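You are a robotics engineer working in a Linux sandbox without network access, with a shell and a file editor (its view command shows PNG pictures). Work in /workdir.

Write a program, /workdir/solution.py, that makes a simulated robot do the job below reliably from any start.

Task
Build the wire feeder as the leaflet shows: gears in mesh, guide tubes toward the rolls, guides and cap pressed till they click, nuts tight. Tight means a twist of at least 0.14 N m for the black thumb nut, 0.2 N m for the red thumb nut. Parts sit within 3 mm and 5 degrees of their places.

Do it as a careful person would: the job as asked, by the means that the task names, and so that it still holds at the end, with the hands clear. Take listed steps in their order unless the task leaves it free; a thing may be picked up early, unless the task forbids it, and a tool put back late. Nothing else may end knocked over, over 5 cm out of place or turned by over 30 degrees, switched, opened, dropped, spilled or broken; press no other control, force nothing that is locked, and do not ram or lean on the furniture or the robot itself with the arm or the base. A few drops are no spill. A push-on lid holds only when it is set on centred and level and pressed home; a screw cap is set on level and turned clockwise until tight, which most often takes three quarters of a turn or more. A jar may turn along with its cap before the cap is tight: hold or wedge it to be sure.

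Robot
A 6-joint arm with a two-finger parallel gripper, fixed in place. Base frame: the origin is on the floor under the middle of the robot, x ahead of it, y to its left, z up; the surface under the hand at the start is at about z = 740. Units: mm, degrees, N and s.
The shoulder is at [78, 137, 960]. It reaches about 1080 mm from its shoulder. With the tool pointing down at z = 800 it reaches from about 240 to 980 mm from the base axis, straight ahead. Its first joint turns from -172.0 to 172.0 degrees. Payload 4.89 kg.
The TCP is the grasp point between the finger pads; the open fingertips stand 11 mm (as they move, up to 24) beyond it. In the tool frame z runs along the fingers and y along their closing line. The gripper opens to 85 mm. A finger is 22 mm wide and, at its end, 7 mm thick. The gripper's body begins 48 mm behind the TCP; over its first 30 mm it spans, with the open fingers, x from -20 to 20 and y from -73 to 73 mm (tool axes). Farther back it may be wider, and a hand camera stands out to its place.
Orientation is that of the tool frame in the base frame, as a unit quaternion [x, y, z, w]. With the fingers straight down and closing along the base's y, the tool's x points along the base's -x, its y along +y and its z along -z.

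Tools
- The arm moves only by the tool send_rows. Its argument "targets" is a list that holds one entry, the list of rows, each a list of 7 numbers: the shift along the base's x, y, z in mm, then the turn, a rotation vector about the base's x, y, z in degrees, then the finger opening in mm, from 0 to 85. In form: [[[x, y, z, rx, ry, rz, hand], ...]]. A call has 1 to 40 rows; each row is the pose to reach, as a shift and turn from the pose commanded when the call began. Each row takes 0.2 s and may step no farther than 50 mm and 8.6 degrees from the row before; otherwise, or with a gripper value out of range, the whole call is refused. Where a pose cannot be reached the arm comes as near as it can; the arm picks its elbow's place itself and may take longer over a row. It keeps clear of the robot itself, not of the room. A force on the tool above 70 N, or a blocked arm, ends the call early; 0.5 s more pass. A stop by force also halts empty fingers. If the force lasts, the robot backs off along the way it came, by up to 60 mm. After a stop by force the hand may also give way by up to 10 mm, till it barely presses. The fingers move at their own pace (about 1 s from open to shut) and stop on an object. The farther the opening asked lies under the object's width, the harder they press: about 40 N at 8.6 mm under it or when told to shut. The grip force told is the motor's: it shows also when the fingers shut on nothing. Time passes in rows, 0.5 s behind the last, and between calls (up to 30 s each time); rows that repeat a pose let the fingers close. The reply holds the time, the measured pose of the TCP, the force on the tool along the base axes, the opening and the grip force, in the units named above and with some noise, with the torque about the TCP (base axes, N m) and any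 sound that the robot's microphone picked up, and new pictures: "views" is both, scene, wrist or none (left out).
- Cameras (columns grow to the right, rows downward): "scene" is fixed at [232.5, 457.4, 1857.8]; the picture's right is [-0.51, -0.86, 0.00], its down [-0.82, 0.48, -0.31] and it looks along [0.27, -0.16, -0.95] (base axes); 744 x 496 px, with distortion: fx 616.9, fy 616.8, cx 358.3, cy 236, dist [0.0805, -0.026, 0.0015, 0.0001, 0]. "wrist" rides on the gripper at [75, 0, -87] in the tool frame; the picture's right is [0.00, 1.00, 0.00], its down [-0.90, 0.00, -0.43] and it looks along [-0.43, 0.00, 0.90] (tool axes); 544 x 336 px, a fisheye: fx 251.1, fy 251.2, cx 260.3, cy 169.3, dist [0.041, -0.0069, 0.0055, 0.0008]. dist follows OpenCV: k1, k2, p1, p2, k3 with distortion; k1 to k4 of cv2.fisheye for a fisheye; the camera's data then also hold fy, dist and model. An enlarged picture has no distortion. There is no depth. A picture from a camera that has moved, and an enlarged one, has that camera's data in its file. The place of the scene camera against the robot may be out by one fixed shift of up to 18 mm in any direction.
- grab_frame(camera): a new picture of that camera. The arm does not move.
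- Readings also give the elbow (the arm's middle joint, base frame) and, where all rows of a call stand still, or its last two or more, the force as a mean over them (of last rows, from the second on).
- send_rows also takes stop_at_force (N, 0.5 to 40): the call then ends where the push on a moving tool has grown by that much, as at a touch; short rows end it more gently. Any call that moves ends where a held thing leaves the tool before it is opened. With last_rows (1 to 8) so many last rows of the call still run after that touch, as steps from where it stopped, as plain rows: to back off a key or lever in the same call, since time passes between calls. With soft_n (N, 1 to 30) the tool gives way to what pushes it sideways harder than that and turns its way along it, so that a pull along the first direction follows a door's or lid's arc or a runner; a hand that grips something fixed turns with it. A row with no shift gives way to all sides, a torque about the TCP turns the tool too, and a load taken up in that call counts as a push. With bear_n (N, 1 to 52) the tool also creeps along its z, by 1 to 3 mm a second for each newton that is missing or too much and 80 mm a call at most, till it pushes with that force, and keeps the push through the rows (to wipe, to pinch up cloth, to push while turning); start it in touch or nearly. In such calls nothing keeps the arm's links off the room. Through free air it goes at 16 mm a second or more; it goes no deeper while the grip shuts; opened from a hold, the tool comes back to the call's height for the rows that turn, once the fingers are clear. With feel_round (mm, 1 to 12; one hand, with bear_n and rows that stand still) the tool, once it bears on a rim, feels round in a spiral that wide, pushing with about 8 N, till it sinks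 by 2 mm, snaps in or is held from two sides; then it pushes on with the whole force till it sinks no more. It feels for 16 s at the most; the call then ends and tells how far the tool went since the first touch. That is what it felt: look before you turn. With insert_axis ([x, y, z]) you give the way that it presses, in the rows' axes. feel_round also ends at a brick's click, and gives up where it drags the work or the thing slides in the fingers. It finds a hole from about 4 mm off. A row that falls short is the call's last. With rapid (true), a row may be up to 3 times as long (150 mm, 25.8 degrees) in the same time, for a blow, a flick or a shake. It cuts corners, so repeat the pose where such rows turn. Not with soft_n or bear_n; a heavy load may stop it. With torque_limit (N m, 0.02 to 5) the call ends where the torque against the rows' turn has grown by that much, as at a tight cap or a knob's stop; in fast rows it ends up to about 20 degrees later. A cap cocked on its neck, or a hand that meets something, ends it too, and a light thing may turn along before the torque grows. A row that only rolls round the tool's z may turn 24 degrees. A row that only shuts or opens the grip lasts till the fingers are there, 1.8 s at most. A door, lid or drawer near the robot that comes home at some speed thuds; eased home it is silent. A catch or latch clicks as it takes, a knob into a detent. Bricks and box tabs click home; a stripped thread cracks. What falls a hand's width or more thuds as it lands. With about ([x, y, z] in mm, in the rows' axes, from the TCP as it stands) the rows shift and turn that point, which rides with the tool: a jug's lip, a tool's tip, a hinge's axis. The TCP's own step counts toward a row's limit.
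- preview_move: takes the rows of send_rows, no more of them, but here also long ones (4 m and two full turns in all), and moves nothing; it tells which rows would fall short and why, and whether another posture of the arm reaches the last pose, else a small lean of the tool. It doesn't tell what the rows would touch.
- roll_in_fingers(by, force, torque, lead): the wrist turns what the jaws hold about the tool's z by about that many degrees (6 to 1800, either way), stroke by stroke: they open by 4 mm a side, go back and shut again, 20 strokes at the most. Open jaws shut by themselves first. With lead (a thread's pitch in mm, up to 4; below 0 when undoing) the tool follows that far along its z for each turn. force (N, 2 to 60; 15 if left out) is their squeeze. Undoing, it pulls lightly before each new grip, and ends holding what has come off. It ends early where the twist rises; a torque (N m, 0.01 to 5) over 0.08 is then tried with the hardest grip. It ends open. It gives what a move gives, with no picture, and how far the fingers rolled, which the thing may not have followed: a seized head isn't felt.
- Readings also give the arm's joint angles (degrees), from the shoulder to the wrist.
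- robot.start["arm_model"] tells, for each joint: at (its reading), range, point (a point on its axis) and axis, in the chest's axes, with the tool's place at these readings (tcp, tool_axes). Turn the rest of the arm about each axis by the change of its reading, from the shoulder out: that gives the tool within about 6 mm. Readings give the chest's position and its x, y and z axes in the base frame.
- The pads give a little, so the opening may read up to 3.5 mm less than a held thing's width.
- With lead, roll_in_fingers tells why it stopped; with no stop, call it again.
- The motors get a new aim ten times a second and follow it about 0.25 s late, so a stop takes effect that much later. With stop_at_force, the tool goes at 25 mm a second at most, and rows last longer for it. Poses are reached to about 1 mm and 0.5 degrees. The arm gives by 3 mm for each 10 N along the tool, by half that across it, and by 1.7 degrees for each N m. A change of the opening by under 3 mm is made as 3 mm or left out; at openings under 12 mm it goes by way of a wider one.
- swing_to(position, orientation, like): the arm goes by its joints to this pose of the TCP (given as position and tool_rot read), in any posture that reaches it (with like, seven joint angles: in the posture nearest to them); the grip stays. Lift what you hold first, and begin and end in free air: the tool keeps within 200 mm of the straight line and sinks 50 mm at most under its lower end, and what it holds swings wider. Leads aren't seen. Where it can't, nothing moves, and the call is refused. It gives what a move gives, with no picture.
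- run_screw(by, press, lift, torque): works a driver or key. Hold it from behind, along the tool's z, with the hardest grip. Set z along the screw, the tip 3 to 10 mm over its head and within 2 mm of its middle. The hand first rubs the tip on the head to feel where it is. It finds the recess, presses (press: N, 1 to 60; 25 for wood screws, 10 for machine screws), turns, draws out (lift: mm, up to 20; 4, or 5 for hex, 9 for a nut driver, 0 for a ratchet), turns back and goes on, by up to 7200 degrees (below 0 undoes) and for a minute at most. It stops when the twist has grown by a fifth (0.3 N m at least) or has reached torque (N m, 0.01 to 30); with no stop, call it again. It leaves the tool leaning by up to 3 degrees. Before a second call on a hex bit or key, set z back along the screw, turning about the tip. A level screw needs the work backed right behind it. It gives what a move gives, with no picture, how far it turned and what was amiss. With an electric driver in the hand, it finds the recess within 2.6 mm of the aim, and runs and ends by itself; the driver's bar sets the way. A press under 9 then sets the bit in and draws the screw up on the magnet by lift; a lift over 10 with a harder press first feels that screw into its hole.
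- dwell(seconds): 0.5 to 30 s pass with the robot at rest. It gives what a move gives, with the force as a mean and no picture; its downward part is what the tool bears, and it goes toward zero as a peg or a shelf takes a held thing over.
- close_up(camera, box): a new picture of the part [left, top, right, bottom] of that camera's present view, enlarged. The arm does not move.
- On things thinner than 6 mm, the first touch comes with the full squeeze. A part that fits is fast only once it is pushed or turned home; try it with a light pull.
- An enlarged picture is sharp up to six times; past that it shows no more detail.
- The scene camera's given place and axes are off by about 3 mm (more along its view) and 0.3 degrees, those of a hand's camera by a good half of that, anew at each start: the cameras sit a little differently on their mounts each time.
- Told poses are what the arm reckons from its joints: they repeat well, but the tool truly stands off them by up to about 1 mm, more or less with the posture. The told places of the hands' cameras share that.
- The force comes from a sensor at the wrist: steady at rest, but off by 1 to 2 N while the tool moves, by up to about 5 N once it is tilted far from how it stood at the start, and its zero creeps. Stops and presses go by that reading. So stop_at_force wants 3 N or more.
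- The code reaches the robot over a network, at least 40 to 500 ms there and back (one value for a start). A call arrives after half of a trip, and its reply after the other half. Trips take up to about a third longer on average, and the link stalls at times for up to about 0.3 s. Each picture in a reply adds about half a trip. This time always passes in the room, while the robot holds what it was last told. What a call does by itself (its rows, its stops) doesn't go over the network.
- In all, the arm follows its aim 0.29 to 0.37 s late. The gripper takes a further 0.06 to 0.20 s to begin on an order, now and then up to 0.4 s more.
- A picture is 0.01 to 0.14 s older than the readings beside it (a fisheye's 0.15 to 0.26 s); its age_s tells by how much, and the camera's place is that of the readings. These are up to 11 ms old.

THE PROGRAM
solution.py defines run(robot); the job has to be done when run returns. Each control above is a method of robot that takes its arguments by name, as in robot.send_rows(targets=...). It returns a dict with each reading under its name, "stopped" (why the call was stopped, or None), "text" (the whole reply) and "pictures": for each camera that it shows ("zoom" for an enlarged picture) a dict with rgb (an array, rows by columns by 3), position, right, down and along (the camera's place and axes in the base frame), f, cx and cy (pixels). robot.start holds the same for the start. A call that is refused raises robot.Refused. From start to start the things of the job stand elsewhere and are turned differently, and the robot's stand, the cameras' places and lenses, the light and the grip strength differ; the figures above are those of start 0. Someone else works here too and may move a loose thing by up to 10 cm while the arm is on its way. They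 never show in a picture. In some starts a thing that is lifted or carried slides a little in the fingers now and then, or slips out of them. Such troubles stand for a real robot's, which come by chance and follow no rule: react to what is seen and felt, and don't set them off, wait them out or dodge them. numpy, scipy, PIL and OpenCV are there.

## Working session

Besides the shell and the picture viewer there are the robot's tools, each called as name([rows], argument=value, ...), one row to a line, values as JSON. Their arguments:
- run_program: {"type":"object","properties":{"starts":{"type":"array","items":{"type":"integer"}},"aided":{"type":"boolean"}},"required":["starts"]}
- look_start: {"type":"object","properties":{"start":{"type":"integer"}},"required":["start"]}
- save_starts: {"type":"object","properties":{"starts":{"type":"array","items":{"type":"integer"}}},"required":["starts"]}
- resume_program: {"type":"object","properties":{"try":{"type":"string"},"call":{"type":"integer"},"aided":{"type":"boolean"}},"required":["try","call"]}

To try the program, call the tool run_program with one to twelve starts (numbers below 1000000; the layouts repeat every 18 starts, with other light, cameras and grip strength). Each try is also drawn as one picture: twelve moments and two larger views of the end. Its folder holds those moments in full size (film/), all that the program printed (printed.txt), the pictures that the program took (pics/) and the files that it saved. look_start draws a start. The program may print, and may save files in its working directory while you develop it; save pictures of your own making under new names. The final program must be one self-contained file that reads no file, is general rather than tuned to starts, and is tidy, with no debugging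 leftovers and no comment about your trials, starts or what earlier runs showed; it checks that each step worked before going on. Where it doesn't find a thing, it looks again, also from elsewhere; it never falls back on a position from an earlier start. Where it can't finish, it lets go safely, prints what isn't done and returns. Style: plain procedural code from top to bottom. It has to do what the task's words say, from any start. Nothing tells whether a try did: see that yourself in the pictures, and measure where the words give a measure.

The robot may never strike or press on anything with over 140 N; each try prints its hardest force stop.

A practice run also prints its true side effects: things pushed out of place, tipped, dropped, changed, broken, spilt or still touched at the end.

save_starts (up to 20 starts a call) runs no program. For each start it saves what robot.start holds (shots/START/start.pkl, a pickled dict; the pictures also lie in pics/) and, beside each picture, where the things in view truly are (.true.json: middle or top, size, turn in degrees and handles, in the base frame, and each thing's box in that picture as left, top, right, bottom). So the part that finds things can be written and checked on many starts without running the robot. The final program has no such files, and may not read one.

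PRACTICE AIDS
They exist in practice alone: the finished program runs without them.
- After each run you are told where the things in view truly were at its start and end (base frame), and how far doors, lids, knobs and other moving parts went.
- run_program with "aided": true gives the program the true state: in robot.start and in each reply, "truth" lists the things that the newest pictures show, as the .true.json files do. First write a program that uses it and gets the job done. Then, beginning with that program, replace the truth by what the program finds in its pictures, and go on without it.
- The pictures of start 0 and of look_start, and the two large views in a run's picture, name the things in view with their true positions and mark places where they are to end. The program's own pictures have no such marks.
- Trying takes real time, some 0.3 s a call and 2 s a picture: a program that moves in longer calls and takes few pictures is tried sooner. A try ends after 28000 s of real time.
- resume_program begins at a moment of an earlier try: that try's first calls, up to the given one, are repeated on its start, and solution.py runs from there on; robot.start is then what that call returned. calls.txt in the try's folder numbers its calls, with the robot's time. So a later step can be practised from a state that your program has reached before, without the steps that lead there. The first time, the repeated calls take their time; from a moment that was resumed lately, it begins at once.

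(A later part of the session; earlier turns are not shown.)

```bash
cd /workdir && cat src/a_shapes.py src/b_fit.py
```

```text
"""Assembles the wire feeder in the leaflet's order.

Poses are 4x4 matrices in the base frame, in mm and degrees. Every part is found by fitting
a small edge model to pictures of the hand camera: on the table, in the fingers and in its seat.
"""
from functools import cache
from types import SimpleNamespace

import cv2
import numpy as np
from scipy.spatial import ConvexHull
from scipy.spatial.transform import Rotation

TABLE = 740.0
PLATE_HEIGHT = 58.3
LEFT_WALL, BACK_WALL = 630.0, 458.0  # from the feeder, which stands in the middle of a bench in a corner of the room

rig = SimpleNamespace()


# ---------------------------------------------------------------- poses

def shift(x=0.0, y=0.0, z=0.0):
    pose = np.eye(4)
    pose[:3, 3] = x, y, z
    return pose


def turn(x=0.0, y=0.0, z=0.0):
    """The pose that turns by this rotation vector."""
    pose = np.eye(4)
    pose[:3, :3] = Rotation.from_rotvec([x, y, z], degrees=True).as_matrix()
    return pose


def rotvec(pose):
    return Rotation.from_matrix(pose[:3, :3]).as_rotvec(degrees=True)


def inverse(pose):
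    return np.linalg.inv(pose)


def apply(pose, points):
    return np.asarray(points, float) @ pose[:3, :3].T + pose[:3, 3]


def nudged(pose, step):
    """The pose shifted by step[:3] and turned in place by step[3:], both in its parent's axes."""
    result = turn(*step[3:]) @ pose
    result[:3, 3] = pose[:3, 3] + step[:3]
    return result


def difference(pose, other):
    """The step that nudges the other pose to this one."""
    return np.r_[pose[:3, 3] - other[:3, 3], rotvec(pose @ inverse(other))]


def heading(vector):
    return np.degrees(np.arctan2(vector[1], vector[0]))


def wrap(angle, period=360.0):
    return (angle + period / 2) % period - period / 2


def angle_between(a, b):
    return np.degrees(np.arccos(np.clip(np.dot(a, b), -1, 1)))


def length(vector):
    return float(np.linalg.norm(vector))


DOWN = turn(y=180)


# ---------------------------------------------------------------- shapes

def disc(radius, x=0.0, y=0.0, corners=32):
    angles = np.linspace(0, 2 * np.pi, corners, endpoint=False)
    return np.c_[x + radius * np.cos(angles), y + radius * np.sin(angles)]


def oblong(width, depth, x=0.0, y=0.0):
    return np.array([[-1, -1], [1, -1], [1, 1], [-1, 1]]) * [width / 2, depth / 2] + [x, y]


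def teeth(count, pitch_radius):
    """The outline of a toothed wheel."""
    tooth = np.array([[-2.6, -1.55, 0], [0, -1.3, 0], [2, -0.55, 0], [2, 0.55, 0], [0, 1.3, 0], [-2.6, 1.55, 0]])
    tooth[:, 0] += pitch_radius
    return np.vstack([apply(turn(z=360 * k / count), tooth)[:, :2] for k in range(count)])


def edge_points(start, end, spacing, faces=np.zeros(6)):
    """Rows of point, direction and, for an edge that shows only in outline, its two faces' normals."""
    size = length(end - start)
    count = max(1, int(size / spacing))
    along = (np.arange(count) + 0.7) / (count + 0.4)
    return np.c_[start + along[:, None] * (end - start), np.tile(np.r_[(end - start) / size, faces], (count, 1))]


def rim(outline, z, spacing=1.5):
    """A closed flat edge that hides nothing."""
    corners = np.c_[outline, np.full(len(outline), z)]
    edges = [edge_points(a, b, spacing) for a, b in zip(corners, np.roll(corners, -1, 0))]
    return {'edges': np.vstack(edges), 'solids': []}


def prism(outline, bottom, top, spacing=1.5, show='bottom top sides'):
    """A convex upright solid with those of its edges that are named in show."""
    sides = np.roll(outline, -1, 0) - outline
    normals = np.c_[sides[:, 1], -sides[:, 0], np.zeros(len(sides))] / np.hypot(*sides.T)[:, None]
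    planes = np.r_[np.c_[normals, -(normals[:, :2] * outline).sum(1)], [[0, 0, 1, -top], [0, 0, -1, bottom]]]
    edges = [np.zeros((0, 12))]
    edges += [rim(outline, z, spacing)['edges'] for name, z in (('bottom', bottom), ('top', top)) if name in show]
    if 'sides' in show:
        for corner, before, after in zip(outline, np.roll(normals, 1, 0), normals):
            faces = np.r_[before, after] if before @ after > 0.5 else np.zeros(6)
            edges.append(edge_points(np.r_[corner, bottom], np.r_[corner, top], spacing, faces))
    return {'edges': np.vstack(edges), 'solids': [planes]}


def moved(shape, pose):
    edges = (shape['edges'].reshape(-1, 4, 3) @ pose[:3, :3].T).reshape(-1, 12)
    edges[:, :3] += pose[:3, 3]
    back = inverse(pose)
    return {'edges': edges, 'solids': [planes @ back for planes in shape['solids']]}


def joined(*shapes):
    return {'edges': np.vstack([shape['edges'] for shape in shapes]),
            'solids': [planes for shape in shapes for planes in shape['solids']]}


def unhidden(points, eye, solids, margin):
    """Which of the points an eye sees past the solids, when these are grown by the margin."""
    seen = np.ones(len(points), bool)
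    for planes in solids:
        outside = points @ planes[:, :3].T + planes[:, 3] - margin
        rate = (eye - points) @ planes[:, :3].T + 1e-9
        crossing = -outside / rate
        seen &= np.where(rate < 0, crossing, 0).max(1).clip(0) >= np.where(rate > 0, crossing, 1).min(1)
    return seen


def visible_edges(shape, eye, screens=()):
    """The edge points that an eye sees past the shape's own solids and the screens."""
    edges = shape['edges']
    rays = eye - edges[:, :3]
    edges = edges[(rays * edges[:, 6:9]).sum(1) * (rays * edges[:, 9:12]).sum(1) <= 0]
    edges = edges[unhidden(edges[:, :3], eye, shape['solids'], -0.2)]
    return edges[unhidden(edges[:, :3], eye, screens, 0.8), :6]


# ---------------------------------------------------------------- the kit
# A part's origin is the middle of its foot (an arm's: the foot of its stud hole), with z up.
# The plate's origin is the middle of its top, with x toward OUT and y toward the studs.

DRIVE = (0.0, -43.9)
SHAFTS = ((-30.0, -31.1), (30.0, -31.1))
STUDS = ((-30.0, 33.45), (30.0, 33.45))
SOCKETS = ((-78.0, -12.5), (0.0, -12.5), (78.0, -12.5))
PIN_BEHIND_STUD = 20.0
POST_HEIGHT = 28.0

PLATE = joined(
    rim(oblong(200, 155), 0, 8),
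    *[rim(disc(4, x, y, 16), 0.3) for x in (-90, 90) for y in (-67.5, 67.5)],
    *[rim(oblong(12.6, 18.6, *at), 0) for at in SOCKETS],
    *[prism(disc(4.5, *at, 8), 0, POST_HEIGHT, show='') for at in (DRIVE, *SHAFTS, *STUDS)])
HOUSING = joined(prism(oblong(200, 155), -PLATE_HEIGHT, 0, show=''), prism(oblong(48, 46, 123, 35), -52, -5, show=''))
BODY = joined(HOUSING, prism(oblong(110, 116, 0, 2), 0, 38, show=''), prism(oblong(170, 20, 0, -12.5), 0, 38, show=''))

LEAFLET_SLOPE = 60.0
LEAFLET = joined(moved(prism(oblong(420, 304, 0, 152), -1, 0, 10, show='top'), shift(z=1) @ turn(x=LEAFLET_SLOPE)),
                 prism(oblong(420, 200, 0, 150), 0, 1, show=''))


def toothed(count, pitch_radius, bore):
    """The toothed disc of a wheel, with the outline of its bore."""
    return joined(rim(teeth(count, pitch_radius), 8), rim(teeth(count, pitch_radius), 0), rim(bore, 0),
                  prism(disc(pitch_radius - 2.6), 0, 8, show=''), prism(disc(pitch_radius + 2.6), 0.3, 0.9, show=''))


def tube(start, end):
    """A guide's tube, from start to end along its x."""
    return moved(prism(disc(2.75, corners=16), start, end, 1.0, 'sides'), shift(z=24) @ turn(y=90))


def guide_block(spacing, show):
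    """The 12 x 18 x 44 block of a guide, less what its bevels take off the outline."""
    return prism(oblong(11.6, 17.6), 0.2, 43.8, spacing, show)


def guide_shape(tube_from, tube_to):
    return joined(guide_block(1.0, 'bottom top'), guide_block(2.5, 'sides'), tube(tube_from, tube_to))


def guide_twins(tube_from, tube_to):
    details = [guide_block(0.7, 'bottom top'), joined(guide_block(1.0, ''), tube(tube_from, tube_to))]
    return details, [np.eye(4), shift(z=44) @ turn(x=180), shift(z=48) @ turn(x=180)]


def nut_shape(bore):
    return joined(prism(disc(12.8), 4.5, 16), prism(disc(8.5), 0, 4.5, show='bottom'),
                  rim(disc(bore, corners=24), 16), rim(disc(bore, corners=24), 0))


SHAPES = {
    'pinion': joined(toothed(12, 12, oblong(8.1, 8.1)), prism(disc(8), 8, 19.5, show='top sides'),
                     rim(oblong(8.1, 8.1), 19.5, 0.7)),
    'gear': joined(toothed(20, 20, disc(4.2, corners=24)), prism(oblong(15, 15), 8, 20, 1.0, show='top sides'),
                   rim(disc(4.2, corners=24), 20)),
    'cap': joined(prism(disc(9), 0, 14), rim(disc(8), 15), rim(disc(3.4, corners=14), 0)),
    'inlet guide': guide_shape(6, 27),
    'centre guide': guide_shape(-10, 10),
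    'outlet guide': guide_shape(6, 27),
    'roll': joined(prism(disc(18.5, corners=48), 0, 12), *[rim(oblong(15.8, 15.8), z, 1.2) for z in (0, 12)]),
    'black nut': nut_shape(3.2),
    'red nut': nut_shape(4.3),
    'arm': joined(prism(oblong(30, 47.6, 0, 5.7), 0, 21.5), prism(oblong(18, 26.6, 0, -26.8), 21.5, 25.5, show='top'),
                  prism(disc(13, 0, -33), 10.7, 20.7, show='bottom sides'), rim(disc(4.4, corners=24), 21.5),
                  rim(disc(3.4, 0, PIN_BEHIND_STUD, 20), 21.5), rim(disc(4.3, 0, -33, 16), 26.2)),
}

# The details that tell apart those poses of a part that give nearly the same picture, and these poses.
TWINS = {
    'pinion': ([rim(oblong(8.1, 8.1), 19.5, 0.7)], [turn(z=angle) for angle in range(0, 90, 30)]),
    'gear': ([prism(oblong(15, 15), 8, 20, 1.0)], [turn(z=angle) for angle in range(0, 90, 18)]),
    'inlet guide': guide_twins(6, 27),
    'centre guide': guide_twins(-10, 10),
    'outlet guide': guide_twins(6, 27),
}

# After how many degrees round its z a part looks the same again; 0 for a round one.
PERIODS = {'pinion': 90, 'gear': 90, 'cap': 0, 'inlet guide': 360, 'centre guide': 180, 'outlet guide': 360,
           'roll': 90, 'black nut': 0, 'red nut': 0, 'arm': 360}

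MIDDLES = {'pinion': (0, 0, 10), 'gear': (0, 0, 10), 'cap': (0, 0, 7.5), 'inlet guide': (0, 0, 22),
           'centre guide': (0, 0, 22), 'outlet guide': (0, 0, 22), 'roll': (0, 0, 6), 'black nut': (0, 0, 8),
           'red nut': (0, 0, 8), 'arm': (0, -8, 13)}

# The ways in which a part can rest on a level face: its tilt from upright, and those of its sides that may be down.
ROUND_STANCES = {0: [0], 180: [0], 90: range(0, 360, 15)}
TUBE_STANCES = {0: [0], 90: [90, 270, 180], 180: [0], 46: [0], 140: [0]}
STANCES = {'pinion': {0: [0], 180: [0], 117: range(15, 360, 30)},
           'gear': {0: [0], 180: [0], 140: range(0, 360, 90), 90: range(9, 360, 18)},
           'inlet guide': TUBE_STANCES, 'outlet guide': TUBE_STANCES,
           'centre guide': {0: [0], 90: [90, 270, 37, 143, 217, 323], 180: [0]},
           'cap': ROUND_STANCES, 'roll': ROUND_STANCES, 'black nut': ROUND_STANCES, 'red nut': ROUND_STANCES,
           'arm': {0: [0], 175: [90], 90: [0, 180, 90]}}

# The tilts from which a toothed wheel that is set down on its edge settles upright.
SETTLING_TILTS = {'pinion': (20, 35), 'gear': (30, 45)}

# The kinds that a tint points to, with its logarithmic ranges, against the table, of lightness,
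# of red over green and of blue over green.
TINTS = [
    (['cap'], (-0.6, 2), (0.05, 0.5), (-4, -0.9)),
    (['red nut'], (-2, 1), (0.5, 3), (-0.6, 0.3)),
    (['centre guide'], (-2, 1), (-2, -0.22), (0.3, 2)),
    (['outlet guide'], (-1.2, 1), (0.07, 0.35), (-0.85, -0.33)),
    (['gear'], (0.1, 2), (0.03, 0.2), (-0.33, -0.12)),
    (['inlet guide'], (0.35, 2), (-0.1, 0.1), (-0.11, 0.1)),
    (['arm'], (-1, 0.25), (-0.15, 0.04), (-0.45, -0.11)),
    (['pinion', 'black nut', 'roll'], (-4, -0.5), (-0.2, 0.2), (-0.15, 0.2)),
    (['pinion', 'black nut', 'roll'], (-4, -0.4), (-0.2, 0.2), (-0.15, 0.2)),
    (['roll'], (-4, -0.22), (-0.1, 0.15), (-0.25, 0.1)),
]

# The logarithms of red over green and of blue over green, against the table, of the parts that are not grey.
HUES = {'gear': (0.07, -0.17), 'cap': (0.21, -1.11), 'centre guide': (-0.43, 0.59), 'outlet guide': (0.14, -0.45),
        'arm': (-0.02, -0.21), 'red nut': (1.02, -0.07)}


# ---------------------------------------------------------------- fitting shapes to pictures

def project(shot, points):
    """Pixels of points that are given in the camera's frame."""
    return shot['f'] * points[..., :2] / np.maximum(points[..., 2:3], 1.0) + shot['centre']


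def sample(image, pixels):
    pixels = pixels.astype(np.float32)
    return cv2.remap(image, pixels[..., 0], pixels[..., 1], cv2.INTER_LINEAR, borderMode=cv2.BORDER_REPLICATE)


def inside(shot, pixels, margin=3):
    return ((pixels > margin) & (pixels < np.array(shot['rgb'].shape[1::-1]) - margin)).all(-1)


def tones(rgb):
    """The picture on a scale on which dark and bright edges compare, whatever the exposure."""
    image = np.sqrt(rgb.astype(np.float32) + 4)
    return cv2.GaussianBlur(image / np.median(image), (0, 0), 0.9)


def edges_in_view(shot, shape, pose, screens=()):
    """Visible edge points in the shape's frame, with their pixels and their unit normals in the picture."""
    to_camera = inverse(shot['camera']) @ pose
    solids = [planes @ pose for planes in (*shot['screens'], *screens)]
    edges = visible_edges(shape, inverse(to_camera)[:3, 3], solids)
    pixels = project(shot, apply(to_camera, edges[:, :3]))
    along = project(shot, apply(to_camera, edges[:, :3] + edges[:, 3:])) - pixels
    size = np.hypot(*along.T) + 1e-9
    keep = inside(shot, pixels) & (size > 0.3 * shot['f'] / max(length(to_camera[:3, 3]), 1))
    return edges[keep, :3], pixels[keep], (along[:, ::-1] * [1, -1] / size[:, None])[keep]


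def tones_across(shot, pixels, normals, steps):
    """The picture's tones at these steps along the normal of each pixel."""
    line = pixels[:, None] + steps[:, None] * normals[:, None]
    return sum(sample(shot['tones'], line + k * (normals[:, ::-1] * [1, -1])[:, None]) for k in (-2, 0, 2)) / 3


def clearness(slope):
    """From 0 for a slope of the tones that is mere grain to 1 for a sure edge."""
    return np.clip((slope - 0.008) / 0.03, 0, 1)


def nearest_edges(shot, pixels, normals, reach):
    """For each pixel: how far along its normal, within reach, the picture has an edge, and how clear it is."""
    steps = np.arange(-np.ceil(reach) - 1.5, np.ceil(reach) + 2, 0.5)
    profile = tones_across(shot, pixels, normals, steps)
    slope = np.linalg.norm(profile[:, 2:] - profile[:, :-2], axis=2)
    steps = steps[2:-2]
    before, middle, after = slope[:, :-2], slope[:, 1:-1], slope[:, 2:]
    peaks = np.sqrt(middle) * (middle >= before) * (middle >= after) * np.exp(-0.5 * (steps / reach) ** 2)
    best = np.arange(len(pixels)), peaks.argmax(1)
    bend = np.minimum(before[best] - 2 * middle[best] + after[best], -1e-9)
    offsets = steps[best[1]] + 0.25 * np.clip((before[best] - after[best]) / bend, -2, 2)
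    return offsets, clearness(middle[best]) * (peaks[best] > 0)


def adjust(shots, shape, locate, spread, reaches, screens=()):
    """Least squares over edge points, with reaches in mm.

    locate(shot, x) gives the camera's and the shape's pose; spread is the prior of each entry of x (0: fixed).
    Returns x and the share of the edge points that lie on an edge of the picture.
    """
    spread = np.array(spread, float)
    free = np.flatnonzero(spread)
    x = np.zeros(len(spread))
    share = 0.0
    for reach in reaches:
        matrix, vector = np.diag(spread[free] ** -2), -x[free] / spread[free] ** 2
        support = []
        for shot in shots:
            camera, pose = locate(shot, x)
            points, pixels, normals = edges_in_view({**shot, 'camera': camera}, shape, pose, screens)
            if len(points) < 8:
                continue
            scale = shot['f'] / np.median(apply(inverse(camera) @ pose, points)[:, 2])
            window = max(reach * scale, 1.5)
            offsets, clear = nearest_edges(shot, pixels, normals, window)
            slopes = []
            for k in free:
                camera, pose = locate(shot, x + 0.01 * np.eye(len(x))[k])
                slopes.append(((project(shot, apply(inverse(camera) @ pose, points)) - pixels) * normals).sum(1) * 100)
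            slopes = np.array(slopes).T
            weights = clear / (1 + (offsets / (0.4 * window)) ** 2) / (0.4 * scale) ** 2
            matrix += slopes.T @ (slopes * weights[:, None])
            vector += slopes.T @ (offsets * weights)
            support.append(clear * (np.abs(offsets) < max(0.35 * scale, 1.0)))
        if not support:
            return x, 0.0
        x[free] += np.linalg.solve(matrix, vector)
        share = float(np.concatenate(support).mean())
    return x, share


COARSE, FINE = (4, 3, 3, 2, 2), (1.5, 1.5, 1.0, 1.0, 0.7, 0.5, 0.5, 0.5)  # reaches, round by round


def fit(shots, shape, pose, spread, reaches=FINE, screens=(), axes=np.eye(4), about=(0, 0, 0)):
    """Refines a pose. spread: how far it may shift along and turn about the given axes, round its point about."""
    pivot = axes.copy()
    pivot[:3, 3] = apply(pose, about)
    rest = inverse(pivot) @ pose

    def locate(shot, x):
        return shot['camera'], pivot @ nudged(np.eye(4), x) @ rest

    x, share = adjust(shots, shape, locate, spread, reaches, screens)
    return locate(shots[0], x)[1], share


def agreement(shot, shape, pose):
    """How well the picture bears out the shape's edges; one that a highlight beside it outshines counts half."""
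    _, pixels, normals = edges_in_view(shot, shape, pose)
    if len(pixels) < 8:
        return 0.0
    steps = np.linspace(-0.3, 0.3, 7) * shot['f'] / length((pose - shot['camera'])[:3, 3])
    rise = tones_across(shot, pixels, normals, steps + 0.5) - tones_across(shot, pixels, normals, steps - 0.5)
    present = clearness(np.linalg.norm(rise, axis=2).max(1)).mean()
    return (present + fit([shot], shape, pose, [0.01, 0, 0, 0, 0, 0], (0.7,))[1]) / 2


def edge_maps(shot, cell):
    """How clearly the picture, shrunk to cells of that many pixels, has an edge in each of twelve directions."""
    image = cv2.resize(shot['tones'], None, fx=1 / cell, fy=1 / cell, interpolation=cv2.INTER_AREA)
    dx, dy = cv2.Scharr(image, -1, 1, 0) / 16, cv2.Scharr(image, -1, 0, 1) / 16
    maps = []
    for angle in np.arange(12) * np.pi / 12:
        across = np.linalg.norm(dx * np.cos(angle) + dy * np.sin(angle), axis=2)
        along = np.linalg.norm(dy * np.cos(angle) - dx * np.sin(angle), axis=2)
        clear = np.maximum(across - 1.5 * along, 0).astype(np.float32)
        maps.append(np.pad(cv2.GaussianBlur(clear / (clear + 0.06), (0, 0), 0.7), 1))
    return np.array(maps)


def matches(shot, shape, poses, offsets, step, screens=()):
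    """How well the picture's edges bear out each of the poses at each of the offsets, which lie about step mm apart."""
    to_camera = inverse(shot['camera'])
    cell = max(1.0, 0.6 * step * shot['f'] / apply(to_camera, poses[0][:3, 3])[2])
    maps = edge_maps(shot, cell)
    moves = (offsets @ to_camera[:3, :3].T).astype(np.float32)
    scores = np.zeros((len(poses), len(offsets)), np.float32)
    for pose, row in zip(poses, scores):
        points, _, normals = edges_in_view(shot, shape, pose, screens)
        if len(points) < 12:
            continue
        cells = (project(shot, apply(to_camera @ pose, points).astype(np.float32)[:, None] + moves) + 0.5) / cell + 1
        cells = np.clip(cells, 0, np.array(maps.shape[:0:-1]) - 1).astype(int)
        direction = np.round(np.arctan2(normals[:, 1], normals[:, 0]) * 12 / np.pi).astype(int) % 12
        row[:] = maps[direction[:, None], cells[..., 1], cells[..., 0]].sum(0) / (len(points) + 10)
    return scores


def best_matches(shots, shape, poses, offsets, step, screens=()):
    """Each of the poses at the best of the offsets; the best first."""
    scores = sum(matches(shot, shape, poses, offsets, step, screens) for shot in shots)
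    return [shift(*offsets[scores[k].argmax()]) @ poses[k] for k in np.argsort(-scores.max(1), kind='stable')]


def search(shot, shape, poses, offsets, step, screens=()):
    """The one of the poses, at the one of the offsets, that the picture bears out best."""
    return best_matches([shot], shape, poses, offsets, step, screens)[0]


def grid(span, step, first=(1, 0, 0), second=(0, 1, 0)):
    """Offsets in the plane of two directions, up to span from the middle."""
    marks = np.arange(-span, span + step / 2, step)
    pairs = np.array([(a, b) for a in marks for b in marks if np.hypot(a, b) <= span + step / 2])
    return pairs @ np.array([first, second], float)


def spun(pose, angles, about=(0, 0, 0)):
    """The pose turned by each of the angles round the upright through its point about."""
    pivot = shift(*apply(pose, about))
    return [pivot @ turn(z=angle) @ inverse(pivot) @ pose for angle in angles]
```

```bash
cd /workdir && cat src/c_arm.py src/d_look.py
```

```text
# ---------------------------------------------------------------- the arm and what it must keep clear of

def read_arm(model, chest):
    """The lengths of the arm, from its model."""
    points, across = np.array(model['point']) + chest, np.array(model['axis'][1])

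    def offset(a, b):
        return length(np.cross(a - b, across))

    tcp = np.array(model['tcp']) + chest
    rig.shoulder = points[0]
    rig.upper_arm, rig.forearm = offset(points[1], points[3]), offset(points[3], points[4])
    rig.side_step = float((points[5] - points[0]) @ across)
    rig.wrist_step = abs((points[6] - points[5]) @ model['axis'][5])
    rig.hand_length = abs((tcp - points[5]) @ model['axis'][6])


def posture(tool):
    """For a tool pose: the reach that is left, the roll of the last joint, and balls that fill the links."""
    axis = tool[:3, 2]
    wrist = tool[:3, 3] - rig.hand_length * axis - rig.shoulder
    base = np.radians(heading(wrist)) - np.arcsin(min(1, rig.side_step / np.hypot(*wrist[:2])))
    across, up = np.array([-np.sin(base), np.cos(base), 0]), np.array([0, 0, 1.0])
    back = np.cross(across, axis)
    back /= length(back)
    end = wrist + rig.wrist_step * back - rig.side_step * across
    span = length(end)
    roll = np.degrees(np.arctan2(np.cross(back, tool[:3, 0]) @ axis, back @ tool[:3, 0]))
    along = (span ** 2 + rig.upper_arm ** 2 - rig.forearm ** 2) / (2 * span)
    elbow = (along * end + np.sqrt(max(rig.upper_arm ** 2 - along ** 2, 0)) * np.cross(end, across)) / span
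    centres = [wrist + 70 * axis, wrist + 10 * axis, wrist - 25 * axis, wrist + rig.wrist_step * back,
               end + 0.5 * rig.side_step * across, end + 1.15 * rig.side_step * across]
    centres += [end + k * (elbow - end) for k in np.linspace(0, 1, 8)]
    balls = np.c_[np.array(centres) + rig.shoulder, [55, 72, 72] + [80] * 3 + [90] * 8]
    folded = min(span - 260, np.hypot(*wrist[:2]) - 240)
    return min(rig.upper_arm + rig.forearm - span, folded), roll, np.degrees(base), balls


def reachable(tool, spare=8.0, roll_limit=168.0):
    reach, roll, _, _ = posture(tool)
    return reach > spare and abs(roll) < roll_limit


def fingertip(gap):
    """How far the fingertips stand beyond the TCP at this opening."""
    return 24.5 - 57.15 + np.sqrt(57.15 ** 2 - (gap / 2 - 5.2) ** 2)


def lattice(xs, ys, zs, radius):
    return np.array([(x, y, z, radius) for x in xs for y in ys for z in zs])


@cache
def hand_balls(gap):
    """Balls that cover the hand, in the tool frame."""
    tip, half = fingertip(gap), gap / 2
    finger = np.vstack([
        lattice(np.linspace(-10, 10, 6), half + np.array([1, 6]), tip - np.array([1, 5, 10, 16, 23, 30]), 1),
        lattice((-6, 0, 6), [half + 11.5], tip - np.array([8, 14, 20, 27, 34]), 1.5),
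        lattice((-7, 7), half + np.array([8, 22]), [tip - 46], 8),
        lattice((-10, 10), [half / 2 + 10], [tip / 2 - 50], 10),
        lattice([0], [half / 2 + 40], [tip - 64], 12),
        lattice([0], [half / 4 + 50], [tip - 80], 13)])
    body = np.vstack([lattice([0], (-17, 17), (-68, -88), 25), lattice([0], [0], (-122, -150), 45),
                      [(81, 0, -99, 24), (55, 0, -113, 14), (-42, 0, -94, 21), (-42, 0, -112, 21)]])
    return np.vstack([finger, finger * [1, -1, 1, 1], body])


def hand_screens(gap):
    """The fingers as solids that hide things from the hand camera, in the tool frame."""
    tip, half = fingertip(gap), gap / 2
    parts = []
    for side in (-1, 1):
        parts += [prism(oblong(22, 7, 0, side * (half + 3.5)), tip - 38, tip, show=''),
                  prism(oblong(16, 7, 0, side * (half + 10)), tip - 38, tip - 6, show=''),
                  prism(oblong(30, 60, 0, side * (half + 30)), tip - 80, tip - 36, show='')]
    return joined(*parts)


def block(pose, x, y, width, depth, bottom, top, rounding=0.0):
    """An obstacle: an upright block in the pose's frame, whose corners are rounded by that radius."""
    middle = pose @ shift(x, y, (bottom + top) / 2)
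    return inverse(middle), np.array([width / 2 - rounding, depth / 2 - rounding, (top - bottom) / 2, rounding])


def post(pose, x, y, radius, bottom, top):
    return block(pose, x, y, 2 * radius, 2 * radius, bottom, top, radius)


def clearance(balls, obstacles):
    """The least distance between the balls and the obstacles; below zero where they overlap."""
    if not obstacles:
        return np.inf
    frames, sizes = np.array([o[0] for o in obstacles]), np.array([o[1] for o in obstacles])[:, None]
    local = np.abs(balls[:, :3] @ frames[:, :3, :3].transpose(0, 2, 1) + frames[:, None, :3, 3]) - sizes[..., :3]
    flat = np.linalg.norm(local[..., :2].clip(0), axis=2) + local[..., :2].max(2).clip(None, 0) - sizes[..., 3]
    gaps = np.hypot(flat.clip(0), local[..., 2].clip(0)) + np.maximum(flat, local[..., 2]).clip(None, 0)
    return float((gaps - balls[:, 3]).min())


def carried(pose, balls):
    return np.c_[apply(pose, balls[:, :3]), balls[:, 3]]


def part_blocks(kind, pose):
    """A part as obstacles."""
    if kind == 'arm':
        return [block(pose, 0, 6, 30, 48, 0, 21.5), post(pose, 0, -33, 13, 10, 26.5),
                block(pose, 0, -27, 18, 27, 21, 25.5)]
    if 'guide' in kind:
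        tube = block(pose, 0, 0, 22, 5.5, 21, 27) if kind == 'centre guide' else block(pose, 17, 0, 22, 5.5, 21, 27)
        return [block(pose, 0, 0, 12, 18, 0, 44), tube]
    if kind == 'gear':
        return [post(pose, 0, 0, 22, 0, 8), block(pose, 0, 0, 15, 15, 8, 20)]
    if kind == 'pinion':
        return [post(pose, 0, 0, 14, 0, 8), post(pose, 0, 0, 8, 8, 19.5)]
    radius, height = {'cap': (9, 15), 'roll': (18.5, 12)}.get(kind, (13, 16))
    return [post(pose, 0, 0, radius, 0, height)]


def part_balls(kind):
    """Balls that outline a part, in its frame."""
    return np.c_[SHAPES[kind]['edges'][::6, :3], np.ones(len(SHAPES[kind]['edges'][::6]))]


def leaflet_blocks(pose):
    """The leaflet as obstacles: its sloping sheet, its flat foot and the room for a prop between them."""
    return [block(pose @ turn(x=LEAFLET_SLOPE), 0, 154, 424, 312, -6, 2), block(pose, 0, 125, 424, 250, 0, 3),
            block(pose, 0, 120, 340, 150, 0, 80)]


def obstacles(without=None):
    """The walls, the feeder with all that is on it, the leaflet and the loose parts."""
    found = []
    if rig.plate is not None:
        found += [block(rig.bench, -LEFT_WALL - 500, 0, 1000, 4000, -900, 1500)]
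        found += [block(rig.bench, 0, BACK_WALL + 500, 4000, 1000, -900, 1500)]
        found += [block(rig.plate, 0, 0, 200, 155, -PLATE_HEIGHT, 0)]
        found += [block(rig.plate, 123, 35, 48, 46, -PLATE_HEIGHT, -5)]
        found += [post(rig.plate, *at, 4.5, 0, POST_HEIGHT) for at in (DRIVE, *SHAFTS, *STUDS)]
        found += [post(rig.plate, x, y + PIN_BEHIND_STUD, 3, 0, 11) for x, y in STUDS]
    if rig.leaflet is not None:
        found += leaflet_blocks(rig.leaflet)
    for part in rig.loose + rig.fitted:
        if part is not without:
            found += part_blocks(part.kind, part.pose)
    return found


def room(tool, balls, things):
    """How far the arm, with these balls round its hand, stays from the things and the table."""
    balls = np.vstack([carried(tool, balls), posture(tool)[3]])
    return min(clearance(balls, things), float((balls[:, 2] - balls[:, 3]).min() - rig.table) + 2.0)


# ---------------------------------------------------------------- moving

GIVE = 0.3  # mm by which the arm yields for each newton along the tool


def note(reply):
    """Takes over the readings of a reply."""
    rig.reply = reply
    rig.tool = shift(*reply['position'])
    rig.tool[:3, :3] = Rotation.from_quat(reply['tool_rot']).as_matrix()
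    rig.gap = reply['finger_gap']
    sounds = [line for line in reply['text'].splitlines() if line.startswith('heard')]
    rig.clicks += any('snap' in sound or 'click' in sound for sound in sounds)
    return reply


def send(poses, openings=None, **options):
    """One call through the poses. rig.aim follows the commanded pose, which the rows count from."""
    openings = openings or [rig.opening] * len(poses)
    rows = [[*(pose[:3, 3] - rig.aim[:3, 3]), *rotvec(pose @ inverse(rig.aim)), opening]
            for pose, opening in zip(poses, openings)]
    reply = note(rig.robot.send_rows(targets=[[[float(value) for value in row] for row in rows]], **options))
    aim, rig.opening = poses[-1], openings[-1]
    if reply['stopped'] and 'torque_limit' in options:
        aim = rig.tool
    elif reply['stopped']:
        legs = zip([rig.aim] + poses, poses)
        path = [nudged(a, k * difference(b, a)) for a, b in legs for k in np.linspace(0, 1, 21)]
        aim = min(path, key=lambda pose: length(difference(rig.tool, pose)))
    if 'bear_n' in options:
        aim = aim @ shift(z=(inverse(aim) @ rig.tool)[2, 3] + GIVE * pushing())
    miss = difference(rig.tool, aim)
    if 'feel_round' in options:
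        aim = nudged(aim, miss * [1, 1, 0, 0, 0, 0])
    elif length(reply['contact_force']) < 2.5 and (length(miss[:3]) > 2 or length(miss[3:]) > 1):
        aim = rig.tool
    elif length(reply['contact_force']) < 2.5 and length(rows[-1][:3]) > 1:
        aim = shift(*0.4 * miss[:3]) @ aim
    rig.aim = aim.copy()
    return reply


def pushing():
    """The force with which the tool pushes along its fingers."""
    return -float(rig.tool[:3, 2] @ rig.reply['contact_force'])


def lean_and_spin(tool):
    """An orientation as a lean from straight down and a spin that the last joint can follow without a jump."""
    axis = np.cross([0, 0, -1], tool[:3, 2])
    lean = axis / max(length(axis), 1e-9) * angle_between([0, 0, -1], tool[:3, 2])
    spin = rotvec(turn(*-lean) @ tool @ inverse(DOWN))[2]
    _, roll, base, _ = posture(tool)
    return np.r_[lean[:2], base - roll + wrap(spin - base + roll)]


def between(start, end, step=40.0, angle=7.0):
    """Poses on the straight way from start (left out) to end."""
    a, b = (np.r_[pose[:3, 3], lean_and_spin(pose)] for pose in (start, end))
    count = int(max(1, np.ceil(length(b[:3] - a[:3]) / step), np.ceil(length(b[3:] - a[3:]) / angle)))
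    stops = [a + (b - a) * k / count for k in range(1, count + 1)]
    return [shift(*s[:3]) @ turn(s[3], s[4], 0) @ turn(z=s[5]) @ DOWN for s in stops]


def follow(poses, **options):
    """Moves through the poses; returns the reply of the call that came last."""
    for first in range(0, len(poses), 20):
        reply = send(poses[first:first + 20], **options)
        if reply['stopped']:
            break
    return reply


def glide(goal, step=40.0, rest=1, **options):
    """Goes straight to the goal, and rests there for that many rows."""
    return follow(between(rig.aim, goal, step) + [goal] * rest, **options)


def set_opening(opening):
    rig.opening = float(np.clip(opening, 0, 85))
    return send([rig.aim] * 2)


def drawn_in(pose, height):
    """The pose raised to the height, and drawn toward the shoulder as far as the reach requires."""
    pose = shift(z=max(0, height - pose[2, 3])) @ pose
    inward = (rig.shoulder - pose[:3, 3]) * [1, 1, 0]
    for _ in range(20):
        if posture(pose)[0] > 10 or length(inward) < 500:
            break
        pose = shift(*(10 * inward / length(inward))) @ pose
    return pose


def moving_balls():
    """The hand and what it holds, in the tool frame."""
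    balls = hand_balls(max(rig.gap, rig.opening))
    return balls if rig.held is None else np.vstack([balls, carried(rig.held.grip, part_balls(rig.held.kind))])


def route(start, goal):
    """The corners of a clear way from start to goal, or None."""
    balls, things = moving_balls(), obstacles()
    ends = [(pose[:3, 3], room(pose, balls, things)) for pose in (start, goal)]

    def clear(pose, margin, grace):
        needed = min([margin] + [own - 1 + 0.15 * max(length(pose[:3, 3] - at) - grace, 0) for at, own in ends])
        return reachable(pose, 3, 173) and room(pose, balls, things) > needed

    ways = [[goal]]
    for height in rig.table + np.array([60, 90, 130, 170, 220, 280, 350]):
        up, down = drawn_in(start, height), drawn_in(goal, height)
        ways.append([up, down, goal])
        for back in (80, 200):
            middle = between(up, down, step=20)
            ways.append([up, drawn_in(shift(x=-back) @ middle[len(middle) // 2], height), down, goal])
            ways.append([up, shift(x=-back) @ up, shift(x=-back) @ down, down, goal])
    ways.sort(key=lambda way: sum(length((b - a)[:3, 3]) for a, b in zip([start] + way, way)))
    for margin, grace in ((14, 0), (12, 45), (6, 45)):
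        for way in ways:
            if all(clear(pose, margin, grace) for a, b in zip([start] + way, way) for pose in between(a, b, 12, 6)):
                return way
    return None


def travel(goal):
    """Goes to the pose by a clear way; tells whether it got there."""
    way = route(rig.aim, goal)
    if way is None:
        return False
    poses = [pose for a, b in zip([rig.aim] + way, way) for pose in between(a, b)]
    if not follow(poses + [goal] * 2)['stopped'] and 2 < length((rig.tool - goal)[:3, 3]) < 20:
        glide(goal, stop_at_force=8)
    return not rig.reply['stopped'] and length((rig.tool - goal)[:3, 3]) < 4


# ---------------------------------------------------------------- taking pictures

def camera_pose(picture):
    pose = shift(*picture['position'])
    pose[:3, :3] = Rotation.from_matrix(np.array([picture['right'], picture['down'], picture['along']]).T).as_matrix()
    return pose


def fisheye(points):
    """Pixels in the hand camera's plain view of points in its frame."""
    lens, aside = rig.lens, np.hypot(points[:, 0], points[:, 1]) + 1e-9
    angle = np.arctan2(aside, points[:, 2])
    angle = angle * (1 + sum(k * angle ** (2 * n + 2) for n, k in enumerate(lens['dist'])))
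    return points[:, :2] * (angle / aside)[:, None] * [lens['f'], lens['fy']] + [lens['cx'], lens['cy']]


def snapshot(target, radius):
    """An enlarged picture of all within radius of the target point."""
    middle = apply(inverse(rig.tool @ rig.mount @ rig.mount_error), target)
    right = np.cross([0, 1, 0], middle)
    down = np.cross(middle, right)
    around = [middle + side * radius * axis / length(axis) for axis in (right, down) for side in (-1, 1)]
    pixels = fisheye(np.array(around))
    limit = np.array(rig.lens['rgb'].shape[1::-1])
    box = np.r_[np.clip(pixels.min(0), 0, limit - 40), np.clip(pixels.max(0), 40, limit)]
    picture = rig.robot.close_up(camera='wrist', box=[int(round(value)) for value in box])['pictures']['zoom']
    told = shift(*-rig.camera_offset) @ camera_pose(picture)
    tool = told @ inverse(rig.mount)
    return {'rgb': picture['rgb'], 'tones': tones(picture['rgb']), 'f': float(picture['f']),
            'centre': np.array([picture['cx'], picture['cy']], np.float32), 'told': told, 'tool': tool,
            'read': rig.tool, 'camera': told @ rig.mount_error, 'screens': moved(hand_screens(rig.gap), tool)['solids'],
            'target': np.array(target), 'radius': radius}


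def wake(robot):
    """Sets up what is known before the first move."""
    rig.robot, rig.clicks = robot, 0
    note(robot.start)
    read_arm(robot.start['arm_model'], np.array(robot.start['chest position']))
    rig.aim, rig.opening = rig.tool.copy(), 85.0
    rig.lens = robot.start['pictures']['wrist']
    rig.mount, rig.mount_error, rig.camera_offset = inverse(rig.tool) @ camera_pose(rig.lens), np.eye(4), np.zeros(3)
    rig.table, rig.plate, rig.leaflet, rig.held = TABLE, None, None, None
    rig.loose, rig.fitted, rig.dropped, rig.surveys, rig.far_shots, rig.misses = [], [], set(), 0, [], []


# ---------------------------------------------------------------- looking round

# Leans of the hand, sideways and away from the shoulder.
VIEW_LEANS = [(0, away) for away in (0, -10, -20, -30, -40, 15, 30)] + [(-25, -20), (25, -20), (-25, -40), (25, -40)]


def viewpoints(target, distance, ahead=10.0):
    """Clear tool poses that show the target from that distance, seen that many degrees ahead; the best first."""
    bearing = heading(target - rig.shoulder)
    camera = rig.mount[:3, 3] + distance * np.array([-np.sin(np.radians(ahead)), 0, np.cos(np.radians(ahead))])
    balls, things, spin_now = moving_balls(), obstacles(), lean_and_spin(rig.aim)[2]
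    in_the_way = [planes for shape, pose in ((HOUSING, rig.plate), (LEAFLET, rig.leaflet)) if pose is not None
                  for planes in moved(shape, pose)['solids']]
    options = []
    for lean in VIEW_LEANS:
        for spin in range(-150, 151, 30):
            pose = shift(*target) @ turn(z=bearing) @ turn(*lean) @ turn(z=spin) @ DOWN @ shift(*-camera)
            seen = unhidden(target + [0, 0, 1] + grid(20, 5), (pose @ rig.mount)[:3, 3], in_the_way, 0).mean()
            effort = length(lean) + abs(lean[0]) + 0.1 * abs(bearing + spin - spin_now) + 0.05 * abs(spin)
            options.append((effort - 150 * seen, pose))
    for _, pose in sorted(options, key=lambda option: option[0]):
        if reachable(pose, 15) and room(pose, balls, things) > 15:
            yield pose


def view(target, distance, radius, ahead=10.0, skip=0):
    """Moves the camera over the target and takes a picture; None where there is no way."""
    for number, pose in enumerate(viewpoints(np.array(target, float), distance, ahead)):
        if number >= skip and travel(pose):
            return snapshot(target, radius)
    return None


def plan_view(shot, origin, half_width, half_depth, scale=1.0):
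    """The picture as seen from above on the plane of origin: colours, what is in view, and the points."""
    xs, ys = (np.arange(-half, half, 1 / scale) for half in (half_width, half_depth))
    points = apply(origin, np.stack([*np.meshgrid(xs, ys), np.zeros((len(ys), len(xs)))], -1))
    pixels = project(shot, apply(inverse(shot['camera']), points))
    return sample(shot['rgb'], pixels).astype(np.float32), inside(shot, pixels, 2), points


def blobs(mask, least, most):
    """The masks of the connected patches whose areas lie between least and most."""
    count, labels, stats, _ = cv2.connectedComponentsWithStats(mask.astype(np.uint8))
    return [labels == k for k in range(1, count) if least <= stats[k, cv2.CC_STAT_AREA] <= most]


def plate_in(shot, target):
    """The plate's pose, from its two outer blue sockets, or None."""
    image, seen, points = plan_view(shot, shift(*target), 300, 400)
    blue = seen & (image[..., 2] > 1.5 * image[..., 0] + 8) & (image[..., 2] > 1.2 * image[..., 1])
    spots = [points[blob].mean(0) for blob in blobs(blue, 100, 450)]
    best, best_share = None, 0.6
    for a in spots:
        for b in spots:
            if abs(length(b - a) - 2 * SOCKETS[2][0]) < 8:
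                pose = shift(*(a + b) / 2) @ turn(z=heading(b - a)) @ shift(y=-SOCKETS[1][1])
                pose, share = fit([shot], PLATE, pose, [5, 5, 10, 0, 0, 3], (4, 4, 3, 2, 1.5))
                if share > best_share:
                    best, best_share = pose, share
    return best


def find_feeder():
    """Looks over the table till the plate of the feeder shows."""
    for x, y in [(x, y) for x in (660, 500, 800) for y in (200, -120, -450)]:
        target = np.array([x, y, TABLE + PLATE_HEIGHT])
        shot = view(target, 410, 230)
        rig.plate = None if shot is None else plate_in(shot, target)
        if rig.plate is not None:
            rig.table, rig.bench = rig.plate[2, 3] - PLATE_HEIGHT, rig.plate.copy()
            rig.far_shots.append(shot)
            return True
    return False


def find_leaflet():
    """Finds the leaflet that stands behind the feeder, so that the arm can keep clear of it."""
    foot = rig.plate @ shift(0, 200, -PLATE_HEIGHT)
    offsets = np.array([(x, y, 0) for x in range(-220, 221, 4) for y in range(-80, 81, 4)]) @ foot[:3, :3].T
    for aside in (0, 100, -100):
        shot = view(apply(foot, [aside, -10, 30]), 480, 300, ahead=22)
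        if shot is not None:
            pose = search(shot, LEAFLET, spun(foot, range(-24, 25, 2)), offsets, 4)
            pose, share = fit([shot], LEAFLET, pose, [8, 8, 0, 0, 0, 3], (6, 6, 4, 3, 3, 2, 2))
            if share > 0.5:
                rig.leaflet = pose
                rig.far_shots.append(shot)
                return True
    return False


def align_readings(shots):
    """Splits the camera's told place, against the tool's, into its mount and an offset that is fixed in the room."""
    matrix = np.vstack([np.c_[np.eye(3), shot['read'][:3, :3]] for shot in shots])
    gaps = np.concatenate([(shot['told'] - shot['read'])[:3, 3] for shot in shots])
    rig.camera_offset, place = np.split(np.linalg.lstsq(matrix, gaps, rcond=None)[0], 2)
    turns = [(inverse(shot['read']) @ shot['told'])[:3, :3] for shot in shots]
    rig.mount = shift(*place) @ turn(*Rotation.from_matrix(turns).mean().as_rotvec(degrees=True))
    for shot in shots:
        shot['told'] = shift(*-rig.camera_offset) @ shot['told']


def calibrate():
    """Finds how the hand camera truly sits, and the plate, from views of the plate from all sides."""
    middle = apply(rig.plate, [0, -10, 0])
    spin_now = heading(middle - rig.shoulder) - 10
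    views = [(-140, 0, 130), (-90, 0, 70), (-45, -22, 110), (0, 0, 70), (45, 22, 110), (90, 0, 70), (140, 0, 130)]
    shots = []
    for spin, lean, height in views:
        pose = shift(*middle) @ turn(z=spin_now + spin) @ turn(y=lean) @ shift(35, 0, height) @ DOWN
        if reachable(pose) and room(pose, moving_balls(), obstacles()) > 15 and travel(pose):
            shots.append(snapshot(middle, 100))
    if len(shots) < 4:
        return False
    align_readings(shots + rig.far_shots)

    def locate(shot, x):
        return shot['told'] @ nudged(np.eye(4), x[:6]), nudged(rig.plate, x[6:])

    spread = [2, 2, 3, 0.3, 0.3, 0.3, 5, 5, 3, 0.1, 0.1, 2]
    x, share = adjust(shots + rig.far_shots, PLATE, locate, spread, (6, 6, 5, 4, 3, 2, 2) + FINE)
    rig.mount_error, rig.plate = nudged(np.eye(4), x[:6]), nudged(rig.plate, x[6:])
    rig.table, rig.bench = rig.plate[2, 3] - PLATE_HEIGHT, rig.plate.copy()
    return share > 0.6
```

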